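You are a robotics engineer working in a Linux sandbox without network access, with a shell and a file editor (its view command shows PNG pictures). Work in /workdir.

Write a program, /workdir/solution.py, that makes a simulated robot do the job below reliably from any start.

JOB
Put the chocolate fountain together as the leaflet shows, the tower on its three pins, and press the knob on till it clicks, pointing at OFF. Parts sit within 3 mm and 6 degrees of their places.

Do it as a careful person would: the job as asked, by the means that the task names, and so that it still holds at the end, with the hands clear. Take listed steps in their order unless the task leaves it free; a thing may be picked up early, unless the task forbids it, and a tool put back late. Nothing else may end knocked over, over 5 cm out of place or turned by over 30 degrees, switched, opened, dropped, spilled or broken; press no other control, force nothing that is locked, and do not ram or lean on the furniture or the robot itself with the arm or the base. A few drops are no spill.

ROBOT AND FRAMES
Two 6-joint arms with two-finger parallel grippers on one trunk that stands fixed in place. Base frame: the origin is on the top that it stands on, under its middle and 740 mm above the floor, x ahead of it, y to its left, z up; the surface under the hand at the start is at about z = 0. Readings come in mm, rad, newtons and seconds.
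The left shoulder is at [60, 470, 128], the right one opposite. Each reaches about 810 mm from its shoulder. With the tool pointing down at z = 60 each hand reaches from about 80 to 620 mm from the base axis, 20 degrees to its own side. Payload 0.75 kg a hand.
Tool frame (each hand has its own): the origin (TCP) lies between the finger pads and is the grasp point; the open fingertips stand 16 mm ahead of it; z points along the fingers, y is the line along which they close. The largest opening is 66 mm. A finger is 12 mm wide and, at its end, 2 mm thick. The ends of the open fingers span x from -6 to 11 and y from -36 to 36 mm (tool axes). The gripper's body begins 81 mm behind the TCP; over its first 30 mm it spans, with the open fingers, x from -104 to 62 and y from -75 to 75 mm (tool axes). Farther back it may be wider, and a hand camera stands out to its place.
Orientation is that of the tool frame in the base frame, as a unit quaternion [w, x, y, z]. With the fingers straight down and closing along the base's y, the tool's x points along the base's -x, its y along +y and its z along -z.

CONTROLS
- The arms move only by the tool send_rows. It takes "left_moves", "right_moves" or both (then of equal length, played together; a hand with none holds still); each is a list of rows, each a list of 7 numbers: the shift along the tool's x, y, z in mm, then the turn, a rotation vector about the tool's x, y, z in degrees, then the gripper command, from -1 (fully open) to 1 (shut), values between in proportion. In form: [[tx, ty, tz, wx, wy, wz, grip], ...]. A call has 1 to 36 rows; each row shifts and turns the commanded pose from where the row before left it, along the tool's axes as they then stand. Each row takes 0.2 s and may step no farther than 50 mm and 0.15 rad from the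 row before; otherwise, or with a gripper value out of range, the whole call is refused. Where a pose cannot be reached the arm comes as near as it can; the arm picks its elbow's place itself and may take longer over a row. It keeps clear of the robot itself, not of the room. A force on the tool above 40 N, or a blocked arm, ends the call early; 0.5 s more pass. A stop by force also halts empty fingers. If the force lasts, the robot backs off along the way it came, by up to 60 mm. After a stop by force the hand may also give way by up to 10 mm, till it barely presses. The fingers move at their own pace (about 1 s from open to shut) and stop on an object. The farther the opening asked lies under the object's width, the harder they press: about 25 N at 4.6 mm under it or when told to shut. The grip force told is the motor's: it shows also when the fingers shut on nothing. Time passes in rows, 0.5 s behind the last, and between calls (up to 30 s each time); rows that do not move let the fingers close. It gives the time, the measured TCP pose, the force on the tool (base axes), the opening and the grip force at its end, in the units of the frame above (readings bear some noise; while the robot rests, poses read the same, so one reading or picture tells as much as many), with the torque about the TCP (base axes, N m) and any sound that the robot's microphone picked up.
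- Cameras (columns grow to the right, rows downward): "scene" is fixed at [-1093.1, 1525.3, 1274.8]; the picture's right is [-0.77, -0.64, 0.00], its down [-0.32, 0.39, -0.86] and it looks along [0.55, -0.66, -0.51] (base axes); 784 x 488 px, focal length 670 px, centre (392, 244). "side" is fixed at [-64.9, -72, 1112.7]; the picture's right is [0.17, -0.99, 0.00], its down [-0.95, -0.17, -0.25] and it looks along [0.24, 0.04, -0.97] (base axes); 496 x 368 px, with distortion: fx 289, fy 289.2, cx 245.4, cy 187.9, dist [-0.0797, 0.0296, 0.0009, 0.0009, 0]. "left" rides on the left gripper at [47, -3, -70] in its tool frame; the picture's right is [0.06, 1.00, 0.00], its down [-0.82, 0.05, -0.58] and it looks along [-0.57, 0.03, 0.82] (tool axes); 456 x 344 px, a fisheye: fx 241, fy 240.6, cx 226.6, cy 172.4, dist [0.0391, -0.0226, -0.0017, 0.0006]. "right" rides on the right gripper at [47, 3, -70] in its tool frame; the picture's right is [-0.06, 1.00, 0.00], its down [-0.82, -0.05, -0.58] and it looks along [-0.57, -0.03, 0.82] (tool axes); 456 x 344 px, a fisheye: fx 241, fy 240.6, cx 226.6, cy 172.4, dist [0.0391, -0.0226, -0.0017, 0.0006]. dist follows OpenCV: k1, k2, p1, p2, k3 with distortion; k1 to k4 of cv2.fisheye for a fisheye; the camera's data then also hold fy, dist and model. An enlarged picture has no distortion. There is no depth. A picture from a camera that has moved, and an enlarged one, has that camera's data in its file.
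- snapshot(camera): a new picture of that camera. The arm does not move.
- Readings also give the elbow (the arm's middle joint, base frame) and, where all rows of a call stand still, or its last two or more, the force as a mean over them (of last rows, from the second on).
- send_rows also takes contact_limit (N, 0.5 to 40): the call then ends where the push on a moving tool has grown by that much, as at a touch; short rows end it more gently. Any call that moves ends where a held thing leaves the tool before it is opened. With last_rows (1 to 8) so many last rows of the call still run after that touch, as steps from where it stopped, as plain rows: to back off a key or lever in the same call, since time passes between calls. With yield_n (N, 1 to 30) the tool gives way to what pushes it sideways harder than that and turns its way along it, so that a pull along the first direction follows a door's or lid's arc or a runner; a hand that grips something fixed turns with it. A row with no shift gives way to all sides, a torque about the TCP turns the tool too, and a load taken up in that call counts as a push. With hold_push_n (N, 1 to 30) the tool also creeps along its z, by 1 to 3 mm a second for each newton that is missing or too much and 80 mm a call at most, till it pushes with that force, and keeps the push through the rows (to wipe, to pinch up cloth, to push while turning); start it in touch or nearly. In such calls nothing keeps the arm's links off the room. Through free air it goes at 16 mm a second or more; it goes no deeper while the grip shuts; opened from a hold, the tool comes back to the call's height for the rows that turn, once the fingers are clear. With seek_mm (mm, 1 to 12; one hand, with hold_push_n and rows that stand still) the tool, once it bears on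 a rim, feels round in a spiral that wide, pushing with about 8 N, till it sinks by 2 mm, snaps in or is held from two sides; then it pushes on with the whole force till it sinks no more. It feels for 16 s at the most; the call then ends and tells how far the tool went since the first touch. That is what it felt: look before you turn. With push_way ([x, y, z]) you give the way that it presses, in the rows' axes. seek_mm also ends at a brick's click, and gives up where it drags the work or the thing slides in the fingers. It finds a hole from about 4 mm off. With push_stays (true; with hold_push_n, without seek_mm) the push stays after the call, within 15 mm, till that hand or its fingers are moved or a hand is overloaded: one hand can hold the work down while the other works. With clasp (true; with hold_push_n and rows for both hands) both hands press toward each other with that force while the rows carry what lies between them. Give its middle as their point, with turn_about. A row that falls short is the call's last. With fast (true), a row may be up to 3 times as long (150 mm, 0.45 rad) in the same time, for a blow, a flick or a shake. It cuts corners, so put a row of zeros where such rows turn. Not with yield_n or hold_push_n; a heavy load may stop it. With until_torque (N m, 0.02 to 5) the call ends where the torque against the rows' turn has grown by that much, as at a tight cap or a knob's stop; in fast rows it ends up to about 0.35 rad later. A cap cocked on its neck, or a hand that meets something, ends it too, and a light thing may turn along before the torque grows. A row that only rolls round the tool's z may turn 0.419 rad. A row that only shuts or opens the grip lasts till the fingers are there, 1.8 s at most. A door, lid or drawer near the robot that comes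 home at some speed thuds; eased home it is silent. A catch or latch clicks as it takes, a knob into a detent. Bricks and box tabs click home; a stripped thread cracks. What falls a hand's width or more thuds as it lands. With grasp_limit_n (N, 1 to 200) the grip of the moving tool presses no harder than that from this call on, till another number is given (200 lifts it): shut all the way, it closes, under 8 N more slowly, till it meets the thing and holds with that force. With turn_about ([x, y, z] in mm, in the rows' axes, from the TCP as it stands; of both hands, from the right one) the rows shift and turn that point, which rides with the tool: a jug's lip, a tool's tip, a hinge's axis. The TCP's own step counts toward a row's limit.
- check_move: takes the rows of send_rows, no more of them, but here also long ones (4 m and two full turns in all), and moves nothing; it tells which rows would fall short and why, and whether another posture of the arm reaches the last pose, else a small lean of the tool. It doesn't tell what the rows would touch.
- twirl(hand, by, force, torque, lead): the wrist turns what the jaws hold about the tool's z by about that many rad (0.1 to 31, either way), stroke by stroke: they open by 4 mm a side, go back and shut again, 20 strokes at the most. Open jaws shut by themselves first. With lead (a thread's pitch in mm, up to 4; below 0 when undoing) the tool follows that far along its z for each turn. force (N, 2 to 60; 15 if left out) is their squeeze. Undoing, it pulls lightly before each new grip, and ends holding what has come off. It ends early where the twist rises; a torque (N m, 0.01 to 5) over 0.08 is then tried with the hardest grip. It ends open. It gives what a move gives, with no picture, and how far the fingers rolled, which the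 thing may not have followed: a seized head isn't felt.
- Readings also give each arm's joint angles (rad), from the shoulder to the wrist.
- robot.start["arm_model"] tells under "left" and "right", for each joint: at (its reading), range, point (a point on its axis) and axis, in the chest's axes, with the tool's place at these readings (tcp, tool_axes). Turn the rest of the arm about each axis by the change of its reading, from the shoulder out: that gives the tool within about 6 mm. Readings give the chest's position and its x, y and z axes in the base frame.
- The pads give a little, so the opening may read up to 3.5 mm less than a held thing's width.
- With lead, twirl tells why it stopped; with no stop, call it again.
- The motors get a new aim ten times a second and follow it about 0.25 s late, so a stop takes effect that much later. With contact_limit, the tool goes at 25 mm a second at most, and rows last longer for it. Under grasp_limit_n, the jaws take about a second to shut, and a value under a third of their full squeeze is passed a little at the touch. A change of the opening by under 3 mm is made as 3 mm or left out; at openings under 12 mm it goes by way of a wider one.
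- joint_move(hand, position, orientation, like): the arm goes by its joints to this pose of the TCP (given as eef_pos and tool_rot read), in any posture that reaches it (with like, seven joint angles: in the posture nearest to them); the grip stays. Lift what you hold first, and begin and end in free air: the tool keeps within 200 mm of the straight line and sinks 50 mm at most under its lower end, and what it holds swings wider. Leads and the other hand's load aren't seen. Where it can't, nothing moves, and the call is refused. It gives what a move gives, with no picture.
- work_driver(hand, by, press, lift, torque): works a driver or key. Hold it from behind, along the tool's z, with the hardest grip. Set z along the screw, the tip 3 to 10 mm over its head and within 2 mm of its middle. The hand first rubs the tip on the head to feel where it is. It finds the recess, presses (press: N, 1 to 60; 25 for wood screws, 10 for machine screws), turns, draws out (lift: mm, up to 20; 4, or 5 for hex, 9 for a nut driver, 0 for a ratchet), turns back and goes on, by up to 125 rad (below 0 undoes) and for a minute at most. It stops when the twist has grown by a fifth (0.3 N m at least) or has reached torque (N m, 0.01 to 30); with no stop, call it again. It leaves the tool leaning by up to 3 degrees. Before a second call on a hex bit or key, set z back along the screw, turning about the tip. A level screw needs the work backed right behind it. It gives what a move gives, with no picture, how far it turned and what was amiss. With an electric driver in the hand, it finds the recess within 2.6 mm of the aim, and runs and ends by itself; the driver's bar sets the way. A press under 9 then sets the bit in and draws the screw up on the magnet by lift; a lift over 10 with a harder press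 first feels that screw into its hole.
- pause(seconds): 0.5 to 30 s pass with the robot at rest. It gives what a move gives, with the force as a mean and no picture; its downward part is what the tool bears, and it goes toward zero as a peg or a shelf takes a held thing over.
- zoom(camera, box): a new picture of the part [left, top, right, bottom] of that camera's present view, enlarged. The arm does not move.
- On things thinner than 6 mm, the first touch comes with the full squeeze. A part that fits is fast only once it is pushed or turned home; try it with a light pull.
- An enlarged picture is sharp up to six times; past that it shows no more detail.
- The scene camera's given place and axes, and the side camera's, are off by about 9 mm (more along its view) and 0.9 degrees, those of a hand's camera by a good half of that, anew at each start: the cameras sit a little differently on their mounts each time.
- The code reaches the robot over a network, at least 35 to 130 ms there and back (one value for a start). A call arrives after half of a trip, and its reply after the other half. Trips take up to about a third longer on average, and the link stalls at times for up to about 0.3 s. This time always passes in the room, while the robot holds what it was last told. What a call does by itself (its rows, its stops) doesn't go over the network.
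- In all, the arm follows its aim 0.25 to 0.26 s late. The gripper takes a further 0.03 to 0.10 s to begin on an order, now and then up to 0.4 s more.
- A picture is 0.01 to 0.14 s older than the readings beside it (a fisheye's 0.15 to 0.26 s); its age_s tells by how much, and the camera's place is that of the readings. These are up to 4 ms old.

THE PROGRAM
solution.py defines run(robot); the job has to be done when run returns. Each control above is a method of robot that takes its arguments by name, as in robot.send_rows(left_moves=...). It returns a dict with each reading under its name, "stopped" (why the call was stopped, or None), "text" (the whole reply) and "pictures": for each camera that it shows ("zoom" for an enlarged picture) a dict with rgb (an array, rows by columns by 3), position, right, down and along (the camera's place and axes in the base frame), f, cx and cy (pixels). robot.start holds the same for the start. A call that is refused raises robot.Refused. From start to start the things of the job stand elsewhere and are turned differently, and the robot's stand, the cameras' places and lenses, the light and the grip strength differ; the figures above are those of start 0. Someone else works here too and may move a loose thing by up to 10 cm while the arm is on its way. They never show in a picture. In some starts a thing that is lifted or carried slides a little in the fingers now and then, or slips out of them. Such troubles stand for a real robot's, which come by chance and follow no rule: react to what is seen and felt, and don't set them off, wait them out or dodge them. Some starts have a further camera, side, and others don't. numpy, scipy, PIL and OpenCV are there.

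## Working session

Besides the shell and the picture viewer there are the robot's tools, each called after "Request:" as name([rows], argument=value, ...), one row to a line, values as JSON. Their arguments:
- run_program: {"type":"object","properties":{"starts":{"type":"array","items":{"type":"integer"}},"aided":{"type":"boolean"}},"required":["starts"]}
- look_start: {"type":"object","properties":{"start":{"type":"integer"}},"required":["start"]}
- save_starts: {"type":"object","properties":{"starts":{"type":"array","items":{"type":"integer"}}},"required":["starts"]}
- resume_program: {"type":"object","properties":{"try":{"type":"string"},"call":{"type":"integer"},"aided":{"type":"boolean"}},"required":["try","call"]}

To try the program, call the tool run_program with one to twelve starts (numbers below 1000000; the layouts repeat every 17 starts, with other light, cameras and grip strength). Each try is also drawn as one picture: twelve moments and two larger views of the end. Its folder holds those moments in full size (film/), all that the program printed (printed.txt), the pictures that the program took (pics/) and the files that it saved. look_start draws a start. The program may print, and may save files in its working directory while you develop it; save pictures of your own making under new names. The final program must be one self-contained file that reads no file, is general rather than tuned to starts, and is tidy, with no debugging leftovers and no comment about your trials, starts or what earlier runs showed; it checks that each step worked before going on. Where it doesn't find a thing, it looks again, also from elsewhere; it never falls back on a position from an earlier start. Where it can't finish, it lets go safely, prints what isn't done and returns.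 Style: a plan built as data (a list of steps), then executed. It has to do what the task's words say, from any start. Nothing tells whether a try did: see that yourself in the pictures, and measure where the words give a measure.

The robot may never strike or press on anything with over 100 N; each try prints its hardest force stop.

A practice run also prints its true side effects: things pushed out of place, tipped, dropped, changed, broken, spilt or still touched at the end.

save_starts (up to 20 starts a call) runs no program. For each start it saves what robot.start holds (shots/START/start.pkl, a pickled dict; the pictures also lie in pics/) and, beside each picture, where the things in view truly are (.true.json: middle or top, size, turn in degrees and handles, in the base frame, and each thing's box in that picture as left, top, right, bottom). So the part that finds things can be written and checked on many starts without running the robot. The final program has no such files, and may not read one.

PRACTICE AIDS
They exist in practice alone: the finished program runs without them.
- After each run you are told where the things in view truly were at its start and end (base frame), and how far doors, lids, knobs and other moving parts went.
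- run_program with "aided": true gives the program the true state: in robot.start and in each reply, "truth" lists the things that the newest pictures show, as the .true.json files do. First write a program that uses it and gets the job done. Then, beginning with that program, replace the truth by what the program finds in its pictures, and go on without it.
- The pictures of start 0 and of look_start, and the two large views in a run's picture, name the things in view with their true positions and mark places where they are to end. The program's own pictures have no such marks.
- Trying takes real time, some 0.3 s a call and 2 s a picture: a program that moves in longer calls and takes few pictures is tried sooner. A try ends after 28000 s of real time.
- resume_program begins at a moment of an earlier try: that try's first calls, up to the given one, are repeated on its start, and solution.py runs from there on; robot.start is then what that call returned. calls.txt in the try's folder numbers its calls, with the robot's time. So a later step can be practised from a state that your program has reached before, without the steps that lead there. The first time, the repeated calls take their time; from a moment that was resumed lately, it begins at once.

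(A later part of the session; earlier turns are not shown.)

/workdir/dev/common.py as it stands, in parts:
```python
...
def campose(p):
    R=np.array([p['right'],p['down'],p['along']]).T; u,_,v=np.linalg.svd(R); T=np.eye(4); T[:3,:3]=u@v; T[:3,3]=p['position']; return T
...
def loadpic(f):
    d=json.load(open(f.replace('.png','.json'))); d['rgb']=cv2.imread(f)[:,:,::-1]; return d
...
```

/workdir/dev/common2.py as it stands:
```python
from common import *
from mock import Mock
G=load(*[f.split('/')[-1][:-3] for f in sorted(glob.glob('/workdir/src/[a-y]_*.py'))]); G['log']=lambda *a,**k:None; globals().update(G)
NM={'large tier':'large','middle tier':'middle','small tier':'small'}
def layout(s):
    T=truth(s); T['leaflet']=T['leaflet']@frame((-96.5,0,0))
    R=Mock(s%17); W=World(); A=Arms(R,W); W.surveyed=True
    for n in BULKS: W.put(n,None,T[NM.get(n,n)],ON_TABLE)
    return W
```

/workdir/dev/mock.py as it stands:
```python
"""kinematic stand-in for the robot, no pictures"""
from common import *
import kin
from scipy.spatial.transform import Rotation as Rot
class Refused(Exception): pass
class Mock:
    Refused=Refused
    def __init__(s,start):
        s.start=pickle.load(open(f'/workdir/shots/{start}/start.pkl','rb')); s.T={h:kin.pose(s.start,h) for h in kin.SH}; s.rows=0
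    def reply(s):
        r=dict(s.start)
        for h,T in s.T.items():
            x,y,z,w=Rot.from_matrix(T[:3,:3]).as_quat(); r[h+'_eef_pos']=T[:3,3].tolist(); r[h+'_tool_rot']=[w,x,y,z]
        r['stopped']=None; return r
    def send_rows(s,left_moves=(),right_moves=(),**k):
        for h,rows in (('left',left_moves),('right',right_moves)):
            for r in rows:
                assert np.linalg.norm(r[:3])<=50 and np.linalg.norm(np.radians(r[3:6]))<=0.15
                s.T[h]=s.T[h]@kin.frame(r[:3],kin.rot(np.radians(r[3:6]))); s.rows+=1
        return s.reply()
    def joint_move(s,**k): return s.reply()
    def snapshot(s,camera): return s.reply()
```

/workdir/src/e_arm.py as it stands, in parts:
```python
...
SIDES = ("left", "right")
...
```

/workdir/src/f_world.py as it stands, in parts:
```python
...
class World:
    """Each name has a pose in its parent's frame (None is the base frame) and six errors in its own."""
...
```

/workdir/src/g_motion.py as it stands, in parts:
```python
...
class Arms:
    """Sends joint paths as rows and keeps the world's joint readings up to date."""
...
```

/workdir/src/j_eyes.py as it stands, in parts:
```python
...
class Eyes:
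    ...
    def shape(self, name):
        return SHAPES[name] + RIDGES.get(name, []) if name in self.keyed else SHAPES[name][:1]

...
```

```bash
cd /workdir/dev; ls ../runs/051_start649/pics | tail -70 | tr '\n' ' '; cat > t52.py <<'E'
from common2 import *
import os
run=sys.argv[1]; first=int(sys.argv[2]); s=int(run.split('start')[1]); d=f'/workdir/runs/{run}/pics/'
R=Mock(s%17); W=World(); A=Arms(R,W)
mount={h:W.local[h+' camera'].copy() for h in SIDES}
for f in sorted(f for f in os.listdir(d) if f.endswith('.png'))[first:]:
    p=loadpic(d+f); c=campose(p)
    print(f, c[:3,3].round(0), c[:3,2].round(2), p.get('f'))
E
python t52.py 051_start649 -45
```

```text
430_zoom.json 430_zoom.png 431_zoom.json 431_zoom.png 435_zoom.json 435_zoom.png 436_zoom.json 436_zoom.png 437_zoom.json 437_zoom.png 442_zoom.json 442_zoom.png 444_zoom.json 444_zoom.png 450_zoom.json 450_zoom.png 454_zoom.json 454_zoom.png 455_zoom.json 455_zoom.png 457_zoom.json 457_zoom.png 459_zoom.json 459_zoom.png 461_zoom.json 461_zoom.png 462_zoom.json 462_zoom.png 464_zoom.json 464_zoom.png 465_zoom.json 465_zoom.png 467_zoom.json 467_zoom.png 468_zoom.json 468_zoom.png 470_zoom.json 470_zoom.png 471_zoom.json 471_zoom.png 473_zoom.json 473_zoom.png 474_zoom.json 474_zoom.png 477_zoom.json 477_zoom.png 478_zoom.json 478_zoom.png 480_zoom.json 480_zoom.png 481_zoom.json 481_zoom.png 483_zoom.json 483_zoom.png 484_zoom.json 484_zoom.png 486_zoom.json 486_zoom.png 487_zoom.json 487_zoom.png 489_zoom.json 489_zoom.png 494_zoom.json 494_zoom.png 496_zoom.json 496_zoom.png 499_zoom.json 499_zoom.png 500_zoom.json 500_zoom.png 415_zoom.png [126. 236.  86.] [ 0.15 -0.99  0.01] 337.4
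416_zoom.png [311. -71. 187.] [-0.67  0.66 -0.34] 1383.4
417_zoom.png [311. -71. 187.] [-0.67  0.66 -0.34] 1387.8
419_zoom.png [129. 192.  71.] [ 0.18 -0.98  0.01] 337.4
420_zoom.png [311. -71. 187.] [-0.67  0.66 -0.34] 1342.3
421_zoom.png [311. -71. 187.] [-0.67  0.66 -0.34] 1336.0
425_zoom.png [130. 190.  57.] [ 0.15 -0.99  0.02] 337.4
426_zoom.png [310. -71. 187.] [-0.67  0.66 -0.34] 1313.5
427_zoom.png [310. -71. 187.] [-0.67  0.66 -0.34] 1329.8
429_zoom.png [130. 190.  55.] [ 0.14 -0.99  0.03] 337.4
430_zoom.png [310. -71. 187.] [-0.67  0.66 -0.34] 1311.5
431_zoom.png [310. -71. 187.] [-0.67  0.66 -0.34] 1321.6
435_zoom.png [123. 239.  84.] [ 0.14 -0.99  0.02] 578.5
436_zoom.png [310. -72. 187.] [-0.67  0.66 -0.34] 1307.6
437_zoom.png [310. -72. 187.] [-0.67  0.66 -0.34] 1319.6
442_zoom.png [133. 237.  82.] [ 0.08 -1.    0.03] 694.4
444_zoom.png [135. 208.  62.] [ 0.08 -1.    0.02] 535.6
450_zoom.png [135. 191.  52.] [ 0.08 -1.    0.03] 435.4
454_zoom.png [136. 191.  53.] [ 0.09 -1.    0.02] 444.4
455_zoom.png [136. 191.  53.] [ 0.09 -1.    0.02] 353.7
457_zoom.png [128. 191.  53.] [ 0.17 -0.99  0.01] 353.7
459_zoom.png [123. 190.  54.] [ 0.23 -0.97  0.01] 358.4
461_zoom.png [123. 190.  54.] [ 0.23 -0.97  0.01] 458.9
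462_zoom.png [123. 190.  53.] [ 0.23 -0.97  0.01] 364.2
464_zoom.png [123. 190.  53.] [ 0.23 -0.97  0.01] 461.6
465_zoom.png [123. 190.  53.] [ 0.23 -0.97  0.01] 364.2
467_zoom.png [123. 190.  53.] [ 0.23 -0.97  0.01] 461.6
468_zoom.png [123. 190.  53.] [ 0.23 -0.97  0.01] 362.1
470_zoom.png [123. 190.  53.] [ 0.23 -0.97  0.01] 461.6
471_zoom.png [123. 190.  53.] [ 0.23 -0.97  0.01] 362.1
473_zoom.png [123. 190.  53.] [ 0.23 -0.97  0.01] 461.6
474_zoom.png [123. 190.  53.] [ 0.23 -0.97  0.01] 362.1
477_zoom.png [123. 190.  53.] [ 0.23 -0.97  0.01] 461.6
478_zoom.png [123. 190.  53.] [ 0.23 -0.97  0.01] 362.1
480_zoom.png [123. 190.  53.] [ 0.23 -0.97  0.01] 461.6
481_zoom.png [123. 190.  53.] [ 0.23 -0.97  0.01] 362.1
483_zoom.png [123. 190.  53.] [ 0.23 -0.97  0.01] 461.6
484_zoom.png [123. 190.  53.] [ 0.23 -0.97  0.01] 362.1
486_zoom.png [123. 190.  53.] [ 0.23 -0.97  0.01] 461.6
487_zoom.png [123. 190.  53.] [ 0.23 -0.97  0.01] 362.1
489_zoom.png [123. 190.  53.] [ 0.23 -0.97  0.01] 461.6
494_zoom.png [382. 372.  67.] [-0.13  0.99 -0.01] 362.1
496_zoom.png [382. 374.  27.] [-0.13  0.99 -0.05] 371.7
499_zoom.png [388. 330.  84.] [-0.15  0.99 -0.06] 601.2
500_zoom.png [388. 330.  84.] [-0.15  0.99 -0.06] 615.8
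```

```bash
cd /workdir; cat build.py; cat src/h_planning.py; cat dev/over.py; cat src/f_world.py
```

```text
"""python build.py [last=8] [state file to resume from]   |   python build.py final"""
import glob,sys,re,pickle
parts=[open(f).read().strip('\n') for f in sorted(glob.glob('/workdir/src/[a-y]_*.py'))]
a=sys.argv[1:]
if a[:1]==['final']:
    text='\n\n\n'.join(parts+[open('/workdir/src/z_run.py').read().strip('\n')])+'\n'
    text=re.sub(r'^ *log\(.*\n','',text,flags=re.M)
else:
    res=a[1] if len(a)>1 else None
    if res: res='/workdir/'+res; print('resume at call',pickle.load(open(res,'rb'))['n'])
    text='\n\n\n'.join(parts+[f'LAST={int(a[0]) if a else 8}; RESUME={res!r}',open('/workdir/dev/run.py').read(),open('/workdir/dev/over.py').read()])
open('/workdir/solution.py','w').write(text)
# ----------------------------------------------------------------------------------------------
# Keeping clear: postures, paths and places to look from
# ----------------------------------------------------------------------------------------------

HOME = np.array([0, -0.55, 1.55, 0, 1.6, 0])
TRAVEL_ROOM = 18.0
FINGER_ALLOWANCE = 8.5      # at work, fingers may come so much nearer to things than the rest of the arm
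OWN_ROOM = 11.0             # what the robot itself keeps from the feet of its arms
UNSEEN = [Block(box((-400, 900), (-900, 900), (-10, 175)), drawn=False),    # what may stand where nothing is known yet
          Block([(x, y, z) for x, z in ((390, 0), (520, 275), (900, 275), (900, 0)) for y in (-900, 900)], drawn=False)]


class Room:
    """What is in the way of one arm as the world stands now; the other arm may be given in several postures."""

    def __init__(self, world, side, gap=FULLY_OPEN, without=(), other_postures=None):
        self.world, self.side = world, side
        standing = [name for name in BULKS if name in world.slot and name not in without and world.parent[name] not in SIDES]
        self.obstacles = [(inv(world.pose(name)), block) for name in standing for block in BULKS[name]]
        self.obstacles += [(inv(pose), block) for pose, block in ROBOT_BULKS]
        self.obstacles += [(np.eye(4), block) for block in UNSEEN if not world.surveyed]
        self.feet = [(inv(world.pose(each + " shoulder")), block) for each in SIDES for block in ARM_FOOT]
        self.wall = apply(world.pose("leaflet"), (193, 0, 0))[0] if "leaflet" in world.slot else 700.0
        self.tool_balls = np.vstack([HAND_BALLS, finger_balls(gap), self.load(side)])
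        other = OTHER[side]
        other_fingers = [(0, y, z, r) for y in (-35, 35) for z, r in ((0, 22), (-50, 35))]
        other_balls = np.vstack([HAND_BALLS, other_fingers, self.load(other)[::3]])
        self.other = np.vstack([world.balls(other, joints, other_balls) for joints in other_postures or [world.joints[other]]])

    def load(self, side):
        held = [name for name in BULKS if self.world.parent.get(name) == side]
        return np.vstack([np.zeros((0, 4)), *(part_balls(name, self.world.local[name]) for name in held)])

    def free(self, points, obstacles=None):
        """How far points are from everything that stands."""
        return np.min([block.distance(apply(back, points)) for back, block in obstacles or self.obstacles], axis=0)

    def from_other_arm(self, points):
        return (cdist(points, self.other[:, :3]) - self.other[:, 3]).min(1)

    def room(self, postures, tool_balls=None):
        """The least distance between the arm and anything else, for each posture."""
        tool_balls = self.tool_balls if tool_balls is None else tool_balls
        balls = np.array([self.world.balls(self.side, joints, tool_balls) for joints in postures])
        points, radii = balls[:, 4:, :3].reshape(-1, 3), balls[:, 4:, 3].ravel()
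        free = np.min([self.free(points), self.free(points, self.feet) - OWN_ROOM, points[:, 2], self.wall - points[:, 0],
                       self.from_other_arm(points) - 15], axis=0)
        return (free - radii).reshape(len(balls), -1).min(1)

    def working_room(self, postures, gap):
        """The least room in some postures at a part, leaving out what the hand holds."""
        return self.room(postures, np.vstack([HAND_BALLS, finger_balls(gap) - [0, 0, 0, FINGER_ALLOWANCE]])).min()

    def passable(self, start, goal, distance):
        """Whether a straight line of the joints keeps a distance; near the ends it may be less."""
        path = np.linspace(start, goal, int(np.abs((goal - start) * JOINT_LEVERS).sum() / 20) + 2)
        run = np.linspace(0, norm((goal - start) * JOINT_LEVERS), len(path))
        first, last = self.room(path[[0, -1]])
        wanted = np.minimum(distance, np.minimum(first - 1 + 0.1 * run, last - 1 + 0.1 * run[::-1]))
        return all((self.room(path[k::4]) >= wanted[k::4]).all() for k in range(min(4, len(path))))

    def exits(self, joints):
        """Postures above, behind and around one, to go by."""
        tool = links(joints)[2]
        back = -unit(tool[:3, 3] * [1, 1, 0])
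        shifts = [up * UP + way * back for up, way in ((50, 0), (110, 0), (110, 60), (190, 20), (190, 120), (280, 100))]
        shifts += [polar(reach, a, up) for reach, up in ((45, 10), (90, 70)) for a in around(8)] + [-70 * tool[:3, 2]]
        return [solve_joints(shifted(tool, shift)) for shift in shifts]

    def route(self, goal):
        """The stops of a clear way from the present joints to a goal, as wide a one as there is."""
        start = self.world.joints[self.side]
        if self.passable(start, goal, TRAVEL_ROOM):
            return [goal]
        midway = (start + goal) / 2 - [0, 0.45, 0, 0, 0, 0]
        detours = np.random.default_rng(0).normal(midway, [0.35, 0.25, 0.3, 0.3, 0.3, 0.3], (30, 6))
        stops = np.array([np.clip(stop, *limits(stop)) for stop in (*self.exits(start), *self.exits(goal), *detours, HOME)])
        for distance in (TRAVEL_ROOM, 11, 5):
            way = self.shortest_way(np.vstack([start, goal, stops[self.room(stops) > distance]]), distance)
            if way is not None:
                return way
        raise Trouble(f"no clear way for the {self.side} arm")

    def shortest_way(self, stops, distance):
        """From the first stop to the second; legs are checked as the shortest way needs them."""
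        lengths, clear = cdist(stops * JOINT_LEVERS, stops * JOINT_LEVERS) + 100, set()
        while True:
            distances, onward = dijkstra(lengths, indices=1, return_predecessors=True)
            if distances[0] == np.inf:
                return None
            way = [0]
            while way[-1] != 1:
                leg = way[-1], onward[way[-1]]
                if leg not in clear and not self.passable(*stops[list(leg)], distance):
                    lengths[leg] = lengths[leg[::-1]] = np.inf
                    break
                clear.add(leg)
                way.append(leg[1])
            else:
                return stops[way[1:]]

    def viewpoints(self, target, slants, distances, size=40.0, bearing=None):
        """Postures, best first, whose camera has a point in clear sight in the free part of its picture.

        Slants are the wished angles of the line of sight from straight down, the first liked best.
        """
        mount = self.world.local[self.side + " camera"]
        sight = mount[:3, :3] @ rot_x(rad(14)) @ UP
        offset = np.arctan2(-sight[0], sight[2])
        options = []
        for (i, slant), (k, distance), azimuth in product(enumerate(slants), enumerate(distances), around(24)):
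            axes = pointing(azimuth, rad(slant) - offset)
            eye = target - distance * axes @ sight
            joints = self.world.joints_for(self.side, frame(eye - axes @ mount[:3, 3], axes))
            aside = 0 if bearing is None else 3 * np.cos(azimuth - bearing) ** 2
            travel = 0.15 * norm(joints - self.world.joints[self.side])
            options.append((strain(joints) + 0.4 * i + 0.4 * k + aside + travel, joints, eye))
        for cost, joints, eye in sorted(options, key=lambda option: option[0]):
            if cost == np.inf:
                return
            line = eye + np.outer(np.linspace(0.1, 1 - size / norm(target - eye), 20), target - eye)
            if self.room([joints])[0] > TRAVEL_ROOM + 5 and self.free(line).min() > 0 and self.from_other_arm(line).min() > 0:
                yield joints


def part_balls(name, pose):
    corners = apply(pose, np.vstack([block.corners for block in BULKS[name]]))
    return np.column_stack([corners, np.zeros(len(corners))])
# ----------------------------------------------------------------------------------------------
# What is known of the world: a tree of poses with one Kalman filter over all their errors
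# ----------------------------------------------------------------------------------------------

JOINT_ERRORS = np.diag(rad([0.8, 0.6, 0.7, 2.0, 1.2, 2.2]) ** 2)
FOOT_ERROR = spread_of(2.5, 0.25)
MOUNT_ERROR = spread_of(4.5, 0.5)
WOBBLE = spread_of(0.6, 0.15)       # what no calibration explains; it changes as the joints move
WOBBLE_RANGE = 0.6
FIT_ERROR = spread_of(0.1, 0.1)
DEPTH_ERROR = 0.004                 # of the distance: sizes are known no better


class World:
    """Each name has a pose in its parent's frame (None is the base frame) and six errors in its own."""

    def __init__(self):
        self.parent, self.local, self.slot = {}, {}, {}
        self.spread = np.zeros((0, 0))
        self.joints, self.joint_errors = {}, {}
        self.surveyed = False

    def add_arm(self, side, shoulder, joints, mount):
        self.joints[side], self.joint_errors[side] = joints, np.zeros(6)
        self.put(side + " shoulder", None, frame(shoulder), FOOT_ERROR)
        self.put(side + " joints", side + " shoulder", np.eye(4), JOINT_ERRORS)
        self.put(side, side + " joints", np.eye(4), WOBBLE)
        self.put(side + " camera", side, mount, MOUNT_ERROR)

    def put(self, name, parent, local, spread):
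        """Sets a pose anew, forgetting all that was known of it."""
        if name not in self.slot:
            self.slot[name] = slice(len(self.spread), len(self.spread) + 6)
            self.spread = block_diag(self.spread, spread)
        slot = self.slot[name]
        self.spread[slot], self.spread[:, slot] = 0, 0
        self.spread[slot, slot] = spread
        self.parent[name], self.local[name] = parent, local

    def loosen(self, name, spread):
        self.spread[self.slot[name], self.slot[name]] += spread

    def turn(self, name, turn):
        """Turns a thing's frame in a way that leaves its axis, and what is known of that, where it is."""
        change = np.eye(len(self.spread))
        change[self.slot[name], self.slot[name]] = adjoint(inv(turn))
        self.spread = change @ self.spread @ change.T
        self.local[name] = self.local[name] @ turn

    def lies(self, name):
        return self.parent[name] is None and lean_of(self.local[name]) > np.pi / 4

    def trace(self, name):
        """A pose in the base frame, and how it moves with each of the errors."""
        if name is None:
            return np.eye(4), np.zeros((6, len(self.spread)))
        pose, rates = self.trace(self.parent[name])
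        if name.endswith(" joints"):
            side = name.split()[0]
            axes, points, tool = links(self.joints[side] + self.joint_errors[side])
            rates[:, self.slot[name]] = adjoint(pose) @ np.hstack([np.cross(points, axes), axes]).T
            return pose @ tool, rates
        pose = pose @ self.local[name]
        rates[:, self.slot[name]] = adjoint(pose)
        return pose, rates

    def relate(self, name, seen_from):
        (pose, rates), (origin, origin_rates) = self.trace(name), self.trace(seen_from)
        return inv(origin) @ pose, adjoint(inv(pose)) @ (rates - origin_rates)

    def pose(self, name, seen_from=None):
        return self.relate(name, seen_from)[0]

    def doubt(self, name, seen_from=None):
        rates = self.relate(name, seen_from)[1]
        return rates @ self.spread @ rates.T

    def hang(self, name, parent):
        """From now on the thing moves with another parent."""
        local, rates = self.relate(name, parent)
        change = np.eye(len(self.spread))
        change[self.slot[name]] = rates
        self.spread = change @ self.spread @ change.T
        self.parent[name], self.local[name] = parent, local

    def move_arm(self, side, joints):
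        kept = np.exp(-norm(joints - self.joints[side]) / WOBBLE_RANGE)
        slot = self.slot[side]
        self.spread[slot] *= kept
        self.spread[:, slot] *= kept
        self.loosen(side, (1 - kept ** 2) * WOBBLE)
        self.local[side] = nudge(kept * six_of(self.local[side]))
        self.joints[side] = joints

    def learn(self, name, seen_from, pose, information, pull=np.zeros(6)):
        """Takes in a measured pose with its information matrix and the pull that was left on it."""
        expected, rates = self.relate(name, seen_from)
        shared = self.spread @ rates.T
        depth = np.pad(DEPTH_ERROR * inv(pose)[:3, 3], (0, 3))
        gain = shared @ inv(information @ (rates @ shared + FIT_ERROR + np.outer(depth, depth)) + np.eye(6))
        change = gain @ (information @ six_of(inv(expected) @ pose) + pull)
        self.spread -= gain @ information @ shared.T
        self.spread = (self.spread + self.spread.T) / 2
        for each, slot in self.slot.items():
            if each.endswith(" joints"):
                self.joint_errors[each.split()[0]] += change[slot]
            else:
                self.local[each] = self.local[each] @ nudge(change[slot])

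    def joints_for(self, side, tool):
        """The joint readings at which the tool truly has this pose."""
        return solve_joints(inv(self.local[side + " shoulder"]) @ tool @ inv(self.local[side])) - self.joint_errors[side]

    def balls(self, side, joints, tool_balls):
        return arm_balls(self.local[side + " shoulder"], joints + self.joint_errors[side], tool_balls)
```

```bash
cd /workdir; python - <<'E'
import cv2,numpy as np
d='runs/051_start649/pics/'
ids=[419,420,425,426,429,430,435,436,442,450,454,455,457,459,461,462]
ims=[]
for i in ids:
    im=cv2.imread(d+f'{i}_zoom.png'); im=cv2.resize(im,(400,int(400*im.shape[0]/im.shape[1]))); c=np.zeros((400,400,3),np.uint8); h=min(400,im.shape[0]); c[:h]=im[:h]
    cv2.putText(c,str(i),(5,25),0,0.8,(0,255,255),2); ims.append(c)
cv2.imwrite('v/k649.png',np.vstack([np.hstack(ims[k:k+4]) for k in range(0,16,4)]))
E
cat src/j_eyes.py | sed -n 1,215p
```

```text
# ----------------------------------------------------------------------------------------------
# Looking: every fit of a known thing improves the knowledge of the thing and of the arm
# ----------------------------------------------------------------------------------------------

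ON_TABLE = spread_of([15, 15, 0.3], [0.2, 0.2, 6])
ROUND_ON_TABLE = spread_of([10, 10, 0.3], [0.2, 0.2, 0.1])
ON_ITS_SIDE = spread_of([10, 10, 0.7], [1, 1, 7])
SLACK = spread_of(0.5, 0.3)
SLIDE = spread_of([3, 0.3, 3], [1.5, 6, 1.5])     # in the tool's axes
SWING = spread_of([3, 1.5, 3], 5)
GOOD_MATCH = 0.43
FIRST_MATCH = 0.55      # while the arms' errors are not known yet, a false fit would do more harm
SURE_MATCH = 0.62
FARTHEST = 550.0        # from farther off, other edges may pass for a thing's

FOLD = {"basin": 3, "tower": 3, "auger": 1, "knob": 1}     # the parts that are not round, and their symmetry
ROLLING = ("tower", "knob")                                # those of them that can roll between the pads unnoticed


Shot = namedtuple("Shot", "side joints picture")


def bounds(name):
    """A ball around a thing, in its own frame."""
    corners = np.vstack([block.corners for block in BULKS[name]])
    middle = (corners.min(0) + corners.max(0)) / 2
    return middle, norm(corners - middle, axis=1).max()


def evidence(fit):
    return fit.count * (fit.merit() - FIRST_MATCH)


class Eyes:
    def __init__(self, robot, world, arms):
        self.robot, self.world, self.arms = robot, world, arms
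        self.lens = {side: Picture(robot.start["pictures"][side]) for side in SIDES}
        self.keyed = {"base", "leaflet"}    # the things whose turn about their axis is known

    def things(self):
        return [name for name in SHAPES if name in self.world.slot]

    def shape(self, name):
        return SHAPES[name] + RIDGES.get(name, []) if name in self.keyed else SHAPES[name][:1]

    def shoot(self, side):
        return Shot(side, dict(self.world.joints), Picture(self.robot.snapshot(camera=side)["pictures"][side]))

    def close_up(self, side, point, radius):
        """A picture of a ball in the base frame, enlarged where that shows more."""
        lens, seen = self.lens[side], apply(self.world.pose(None, side + " camera"), point)
        half = max(38, max(radius, 40) * lens.f[0] / norm(seen))
        if half > 125:
            return self.shoot(side).picture
        u, v = np.clip(lens.project(seen)[0], half, lens.size - half)
        reply = self.robot.zoom(camera=side, box=[round(a) for a in (u - half, v - half, u + half, v + half)])
        return Picture(reply["pictures"]["zoom"])

    def portrait(self, side, name, margin=8):
        middle, radius = bounds(name)
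        return self.close_up(side, apply(self.world.pose(name), middle), radius + margin)

    def recall(self, joints):
        for side in SIDES:
            self.world.move_arm(side, joints[side])

    def screens(self, side, name):
        """The shapes that may hide a thing from a camera, with their poses."""
        camera = side + " camera"
        middle, radius = bounds(name)
        target = apply(self.world.pose(name, camera), middle)
        screens = [(finger_shape(self.arms.gap(each)) + (HAND_SHAPE if each != side else []), self.world.pose(each, camera))
                   for each in SIDES]
        for other in self.things():
            pose, (middle, reach) = self.world.pose(other, camera), bounds(other)
            centre = apply(pose, middle)
            nearest = target * np.clip(centre @ target / (target @ target), 0, 1)
            if other != name and norm(centre - nearest) < radius + reach:
                screens.append((SHAPES[other], pose))
        return screens

    def fit(self, name, side, picture):
        camera = side + " camera"
        return fit_shape(picture, self.shape(name), self.world.pose(name, camera),
                         2 * self.world.doubt(name, camera) + SLACK, self.screens(side, name))

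    def measure(self, name, side, picture):
        """Fits a thing near where it is thought to be, and learns from that if the fit is good."""
        fit = self.fit(name, side, picture)
        least = GOOD_MATCH if self.world.surveyed else FIRST_MATCH
        good = fit.merit() > least and fit.count >= 20 and fit.surprise() < 25
        log("measure", name, side, good, round(fit.match, 2), fit.count, round(fit.surprise(), 1), six_of(inv(fit.guess) @ fit.pose) * ROW_UNITS, fit=fit)
        if good:
            self.world.learn(name, side + " camera", fit.pose, fit.information, fit.pull)
        return good

    def track(self, name, side, picture):
        """Measures a held part, which may have slid or swung between the pads."""
        self.world.loosen(name, spread_of(0.2, 0.3))
        calm, spread = self.fit(name, side, picture), self.world.spread.copy()
        to_part = adjoint(inv(self.world.local[name]) @ frame(TIP))
        self.world.loosen(name, to_part @ SLIDE @ to_part.T)
        slid = self.fit(name, side, picture)
        log("SLID" if slid.match >= calm.match + 0.04 or calm.surprise() >= 6 else ". calm", name, calm.match, slid.match, calm.surprise(), six_of(inv(slid.guess) @ slid.pose) * ROW_UNITS)
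        if slid.match < calm.match + 0.04 and calm.surprise() < 6:
            self.world.spread = spread
        if slid.match < SURE_MATCH or slid.surprise() > 12:
            self.try_swings(name, side, picture, to_part @ (SLIDE + SWING) @ to_part.T, max(slid.match, GOOD_MATCH) + 0.05)
        return self.measure(name, side, picture)

    def try_swings(self, name, side, picture, looseness, to_beat):
        """Turns a held part about the pads in many ways, and keeps the one that fits best if it beats a match."""
        start = self.world.local[name]
        options = [(to_beat, start, self.world.spread.copy())]
        self.world.loosen(name, looseness)
        for swing in product(rad([0, -18, 18]), repeat=3):
            self.world.local[name] = frame(TIP, rot(swing)) @ frame(-TIP) @ start
            options.append((self.fit(name, side, picture).match - 0.05 * norm(swing), self.world.local[name], self.world.spread))
        log("SWINGS", name, np.argmax([option[0] for option in options]), np.array([option[0] for option in options]))
        _, self.world.local[name], self.world.spread = max(options, key=lambda option: option[0])

    def watch(self, name, marks, sides):
        """Looks at a part and at some marks near it, first with the working hand; tells whether it and a mark were seen."""
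        seen = set()
        middle, radius = bounds(name)
        for side in sides:
            own = side == sides[0]
            picture = self.close_up(side, apply(self.world.pose(name), middle / 2), radius + (30 if own else 15))
            for each in (name, *marks) if own else (*marks, name):
                if self.track(each, side, picture) if self.world.parent[each] == side else self.measure(each, side, picture):
                    seen.add(each)
            if name in ROLLING and name in seen & self.keyed and unit(self.world.pose(side + " camera", name)[:3, 3])[2] > 0.4:
                self.find_turn(name, side, rad(np.arange(-30, 31, 10)), 0.15)
        return name in seen and (len(seen) > 1 or not marks)

    def recognise(self, name, side):
        """Measures a part in a close picture, with its turn if it is not round and lets that be seen."""
        picture = self.portrait(side, name, 15)
        if name in FOLD and name not in self.keyed:
            placed = name == "auger" or self.measure(name, side, picture)
            if not (placed and self.find_turn(name, side, np.arange(0, 2 * np.pi / FOLD[name], rad(10)))):
                return False
            if name == "auger" or not self.world.lies(name):
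                self.keyed.add(name)
        return self.measure(name, side, picture)

    def find_turn(self, name, side, yaws, loyalty=0.0):
        """Finds how a part is turned about its axis by its pins, holes, blade or pointer; if it lies, also which end is which.

        It tries from some turns; that which the part is thought to have counts more by the loyalty.
        """
        camera = side + " camera"
        pose, doubt = self.world.pose(name, camera), 2 * self.world.doubt(name, camera) + SLACK
        doubt[5], doubt[:, 5], doubt[5, 5] = 0, 0, rad(6) ** 2
        foot = apply(self.world.pose(name), 10 * UP)
        picture = self.portrait(side, name, 15) if name == "auger" else self.close_up(side, foot, 45)
        marks, screens, options = SHAPES[name], self.screens(side, name), []
        flips = [frame(), frame(2 * bounds(name)[0] * UP, rot_y(np.pi))]
        if not self.world.lies(name):
            on_stand = name == "auger" and norm(self.world.pose(name, "stand")[:2, 3]) < 15
            marks, screens, flips = marks[1:] + [STAND] * int(on_stand), screens + [(marks[:1], pose)], flips[:1]
        for flip, yaw in product(flips, yaws):
            back = adjoint(inv(flip @ spun(yaw)))
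            fit = fit_shape(picture, marks, pose @ flip @ spun(yaw), back @ doubt @ back.T, screens, 2)
            options.append((fit.match * min(1, fit.count / 20) - 0.003 * fit.surprise(), yaw, flip, fit))
        merit, _, flip, best = max(options, key=lambda option: option[0] + loyalty * (option[1] == 0))
        log("roll" if loyalty else "turn", name, side, np.array([option[0] for option in options]), best.count, merit, np.degrees(yaw_of(inv(pose) @ best.pose)), fit=best if best.count else None)
        if merit < GOOD_MATCH:
            return False
        self.world.turn(name, flip @ spun(yaw_of(inv(pose @ flip) @ best.pose)))
        self.world.loosen(name, spread_of(0, [0, 0, 3]))
        self.world.learn(name, camera, best.pose, best.information, best.pull)
        return True

    def find_fingers(self, shot):
        """Learns how the camera sits on its hand from the open fingers in its picture."""
        camera = shot.side + " camera"
        guess, spread = self.world.pose(shot.side, camera), spread_of([4.5, 4.5, 2], 0.3)
        fingers = finger_shape(self.arms.gap(shot.side))
        fit = max((fit_shape(shot.picture, fingers, guess @ frame(depth * UP), spread) for depth in range(-9, 10, 3)),
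                  key=lambda fit: fit.match)
        log("fingers", shot.side, round(fit.match, 2), six_of(inv(guess) @ fit.pose) * ROW_UNITS)
        if fit.match > GOOD_MATCH:
            self.world.learn(shot.side, camera, fit.pose, fit.information / 4, fit.pull / 4)

    def view(self, shot, name):
        """A picture to look for a thing in, without what the robot and the other known things cover."""
        camera = shot.side + " camera"
        covers = [(finger_shape(self.arms.gap(shot.side)), self.world.pose(shot.side, camera))]
        covers += [([block], self.world.pose(None, camera) @ pose) for pose, block in ROBOT_BULKS[:1]]
        covers += [(ARM_FOOT, self.world.pose(side + " shoulder", camera)) for side in SIDES]
        covers += [(BULKS[other], self.world.pose(other, camera)) for other in self.things() if other != name]
        covered = np.any([silhouette(shot.picture, *cover) for cover in covers], axis=0)
        return View(shot.picture, self.world.pose(camera), covered)

    def free_cells(self, name, ruled_out):
        """The cells where a part has room beside the other things, and which are not near a place ruled out."""
        cells = CELLS.reshape(-1, 3) + 5 * UP
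        distances = [block.distance(apply(self.world.pose(None, other), cells)) - 0.7 * footprint(name)
                     for other in self.things() if other != name and not self.world.parent[other] for block in BULKS[other]]
        distances += [norm(cells - place, axis=1) - 40 for place in (0 * UP, *ruled_out)]
        return np.min(distances, axis=0).reshape(CELLS.shape[:2]) > 0

    def in_each(self, shots):
        """Goes through earlier pictures with the arms as they were then."""
        now = dict(self.world.joints)
        for shot in shots:
            self.recall(shot.joints)
            yield shot
        self.recall(now)

    def spot(self, shots, name, rests=standing, least_score=GOOD_SCORE, ruled_out=()):
        """Looks for a thing anywhere on the table in some pictures; tells whether it was found."""
        views = [self.view(shot, name) for shot in self.in_each(shots)]
        free = self.free_cells(name, ruled_out)
```

View /workdir/v/k649.png

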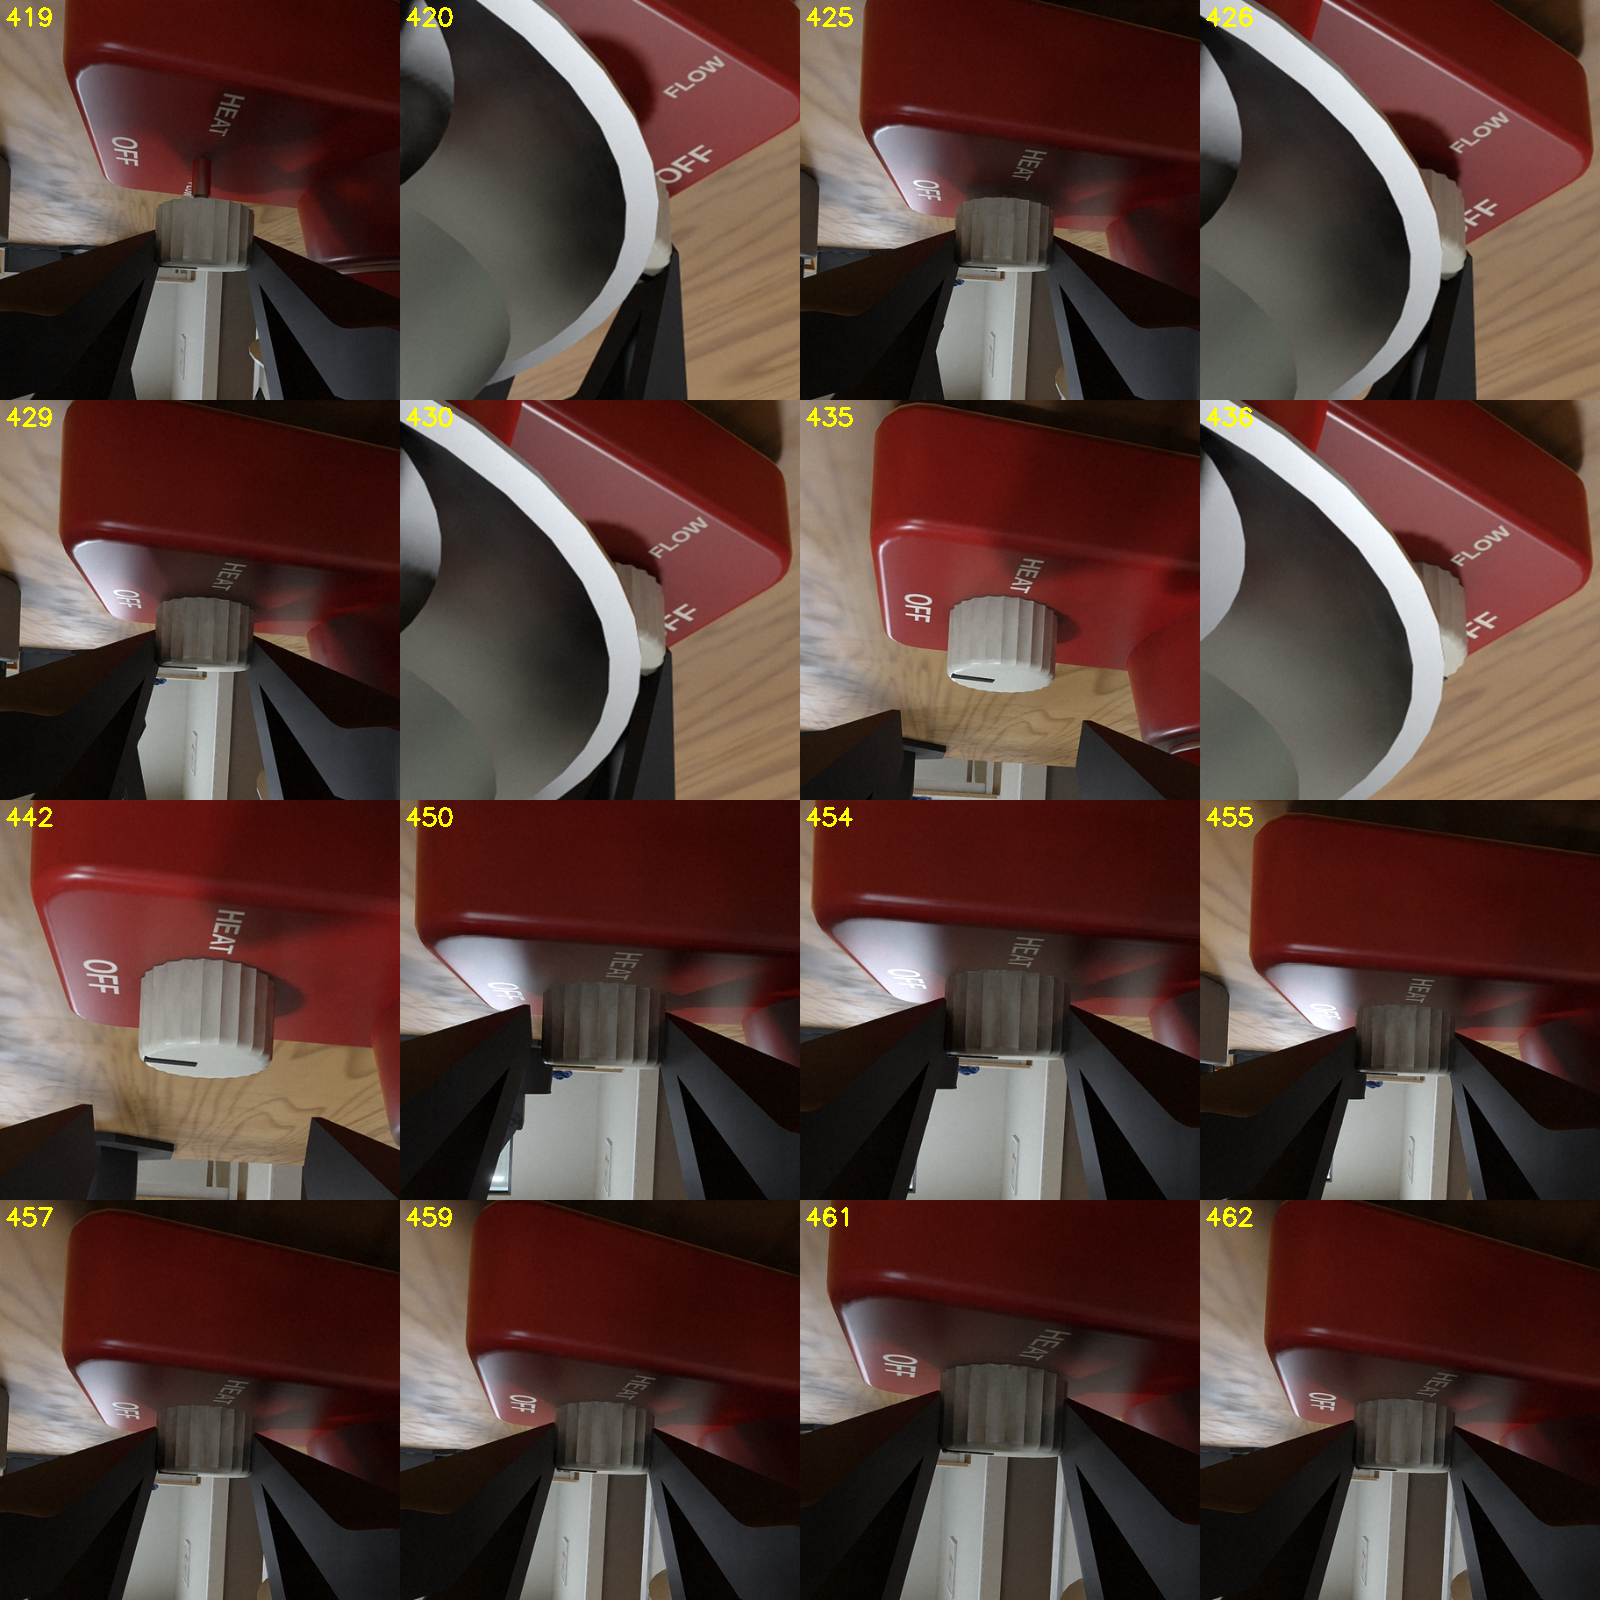

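```bash
cd /workdir; cat > solution.py <<'E'
def run(robot):
    print(robot.pause(seconds=0.5)["text"])
E
```

```text
(no output)
```

Request:
resume_program(try="051_start649", call=393)

```text
start 649: the program ran to its end; ended at 797 s after 1 calls; force stops 0; side effects: none; picture: runs/052_start649/film.png
truly, at the start (base frame, mm): fountain basin middle [191.0, 312.0, 17.0], turned 172.0 degrees; fountain auger middle [356.0, 250.0, 92.0], turned -70.0 degrees; fountain tower middle [448.0, 374.0, 83.0], turned 73.0 degrees; large fountain tier middle [144.0, -57.0, 19.0], turned 173.0 degrees; middle fountain tier middle [289.0, -104.0, 17.0], turned -77.0 degrees; small fountain tier middle [-6.0, -144.0, 15.0], turned 162.0 degrees; fountain crown middle [116.0, -331.0, 14.0], turned 98.0 degrees; fountain knob middle [47.0, 212.0, 9.0], turned 50.0 degrees; auger stand middle [356.0, 250.0, 13.0], turned -70.0 degrees; fountain base middle [223.0, 100.0, 45.0], turned -90.0 degrees; leaflet middle [514.0, -267.0, 133.0], turned -87.0 degrees
truly, at the end (base frame, mm): fountain basin middle [260.0, 100.0, 79.0], turned 150.0 degrees; fountain auger middle [260.0, 100.0, 152.0], turned -91.0 degrees; fountain tower middle [260.0, 99.0, 157.0], turned 30.0 degrees; large fountain tier middle [260.0, 99.0, 131.0], turned 124.0 degrees; middle fountain tier middle [260.0, 99.0, 171.0], turned -115.0 degrees; small fountain tier middle [260.0, 99.0, 207.0], turned 101.0 degrees; fountain crown middle [261.0, 99.0, 242.0], turned -13.0 degrees; fountain knob middle [148.0, 101.0, 39.0], turned -95.0 degrees; fountain base middle [223.0, 101.0, 45.0], turned -91.0 degrees; auger stand middle [355.0, 250.0, 13.0], turned -70.0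 degrees; leaflet middle [514.0, -267.0, 133.0], turned -87.0 degrees
time_s: 797.4
left_eef_pos: [134.4, 155.1, 83.3]
left_tool_rot: [0.354, 0.596, 0.653, -0.306]
left_ft_force: [-0.9, 1.9, 0.6]
left_mean force: [-1.46, 1.99, -0.82]
left_wrist_torque: [-0.08, 0.01, 0.03]
left_finger_gap: 33.4
left_gripper_force: 0.1
left_joint angles: [1.222, -0.272, 0.0, 2.754, -0.572, -0.354, 0.386]
left_elbow: [52.2, 492.0, 433.1]
right_eef_pos: [253.5, -16.1, 157.0]
right_tool_rot: [-0.108, 0.889, -0.346, -0.28]
right_ft_force: [0.4, 1.8, -0.6]
right_mean force: [0.44, 0.67, 0.12]
right_wrist_torque: [0.03, -0.07, 0.0]
right_finger_gap: 66.1
right_gripper_force: 0.0
right_joint angles: [0.935, 0.408, 0.0, 1.361, 0.621, 1.347, -1.597]
right_elbow: [163.2, -329.9, 379.9]
chest position: [-0.0, -0.0, 128.1]
chest axes: [[1.0, 0.0, 0.0], [0.0, 1.0, 0.0], [0.0, 0.0, 1.0]]
```

Request:
resume_program(try="051_start649", call=414)

```text
start 649: the program ran to its end; ended at 830 s after 1 calls; force stops 0; side effects: fountain knob is still touched; picture: runs/053_start649/film.png
truly, at the start (base frame, mm): fountain basin middle [191.0, 312.0, 17.0], turned 172.0 degrees; fountain auger middle [356.0, 250.0, 92.0], turned -70.0 degrees; fountain tower middle [448.0, 374.0, 83.0], turned 73.0 degrees; large fountain tier middle [144.0, -57.0, 19.0], turned 173.0 degrees; middle fountain tier middle [289.0, -104.0, 17.0], turned -77.0 degrees; small fountain tier middle [-6.0, -144.0, 15.0], turned 162.0 degrees; fountain crown middle [116.0, -331.0, 14.0], turned 98.0 degrees; fountain knob middle [47.0, 212.0, 9.0], turned 50.0 degrees; auger stand middle [356.0, 250.0, 13.0], turned -70.0 degrees; fountain base middle [223.0, 100.0, 45.0], turned -90.0 degrees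; leaflet middle [514.0, -267.0, 133.0], turned -87.0 degrees
truly, at the end (base frame, mm): fountain basin middle [261.0, 99.0, 79.0], turned 151.0 degrees; fountain tower middle [261.0, 98.0, 157.0], turned 32.0 degrees; large fountain tier middle [260.0, 98.0, 131.0], turned 125.0 degrees; middle fountain tier middle [261.0, 98.0, 171.0], turned -113.0 degrees; small fountain tier middle [261.0, 98.0, 207.0], turned 103.0 degrees; fountain crown middle [261.0, 99.0, 242.0], turned -12.0 degrees; fountain knob middle [149.0, 99.0, 39.0], turned -94.0 degrees; fountain base middle [223.0, 99.0, 45.0], turned -90.0 degrees; auger stand middle [355.0, 250.0, 13.0], turned -70.0 degrees; leaflet middle [514.0, -267.0, 133.0], turned -87.0 degrees
time_s: 830.4
left_eef_pos: [142.0, 107.6, 52.1]
left_tool_rot: [0.364, 0.563, 0.684, -0.287]
left_ft_force: [-3.2, 2.5, 1.7]
left_mean force: [-3.33, 4.58, 2.66]
left_wrist_torque: [0.19, -0.08, 0.14]
left_finger_gap: 27.0
left_gripper_force: 27.6
left_joint angles: [1.34, 0.003, 0.0, 2.627, -0.033, -0.452, -0.002]
left_elbow: [74.2, 411.0, 428.1]
right_eef_pos: [307.9, -470.1, 407.2]
right_tool_rot: [0.269, 0.001, 0.963, 0.0]
right_ft_force: [-0.5, 1.0, -0.8]
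right_mean force: [-0.48, -0.11, -0.14]
right_wrist_torque: [0.01, -0.03, -0.02]
right_finger_gap: 66.1
right_gripper_force: 0.0
right_joint angles: [0.0, -0.553, 0.0, 1.548, 0.0, 1.604, 0.0]
right_elbow: [-46.8, -469.9, 414.9]
chest position: [-0.0, -0.0, 128.1]
chest axes: [[1.0, 0.0, 0.0], [0.0, 1.0, 0.0], [0.0, 0.0, 1.0]]
heard: snap
```

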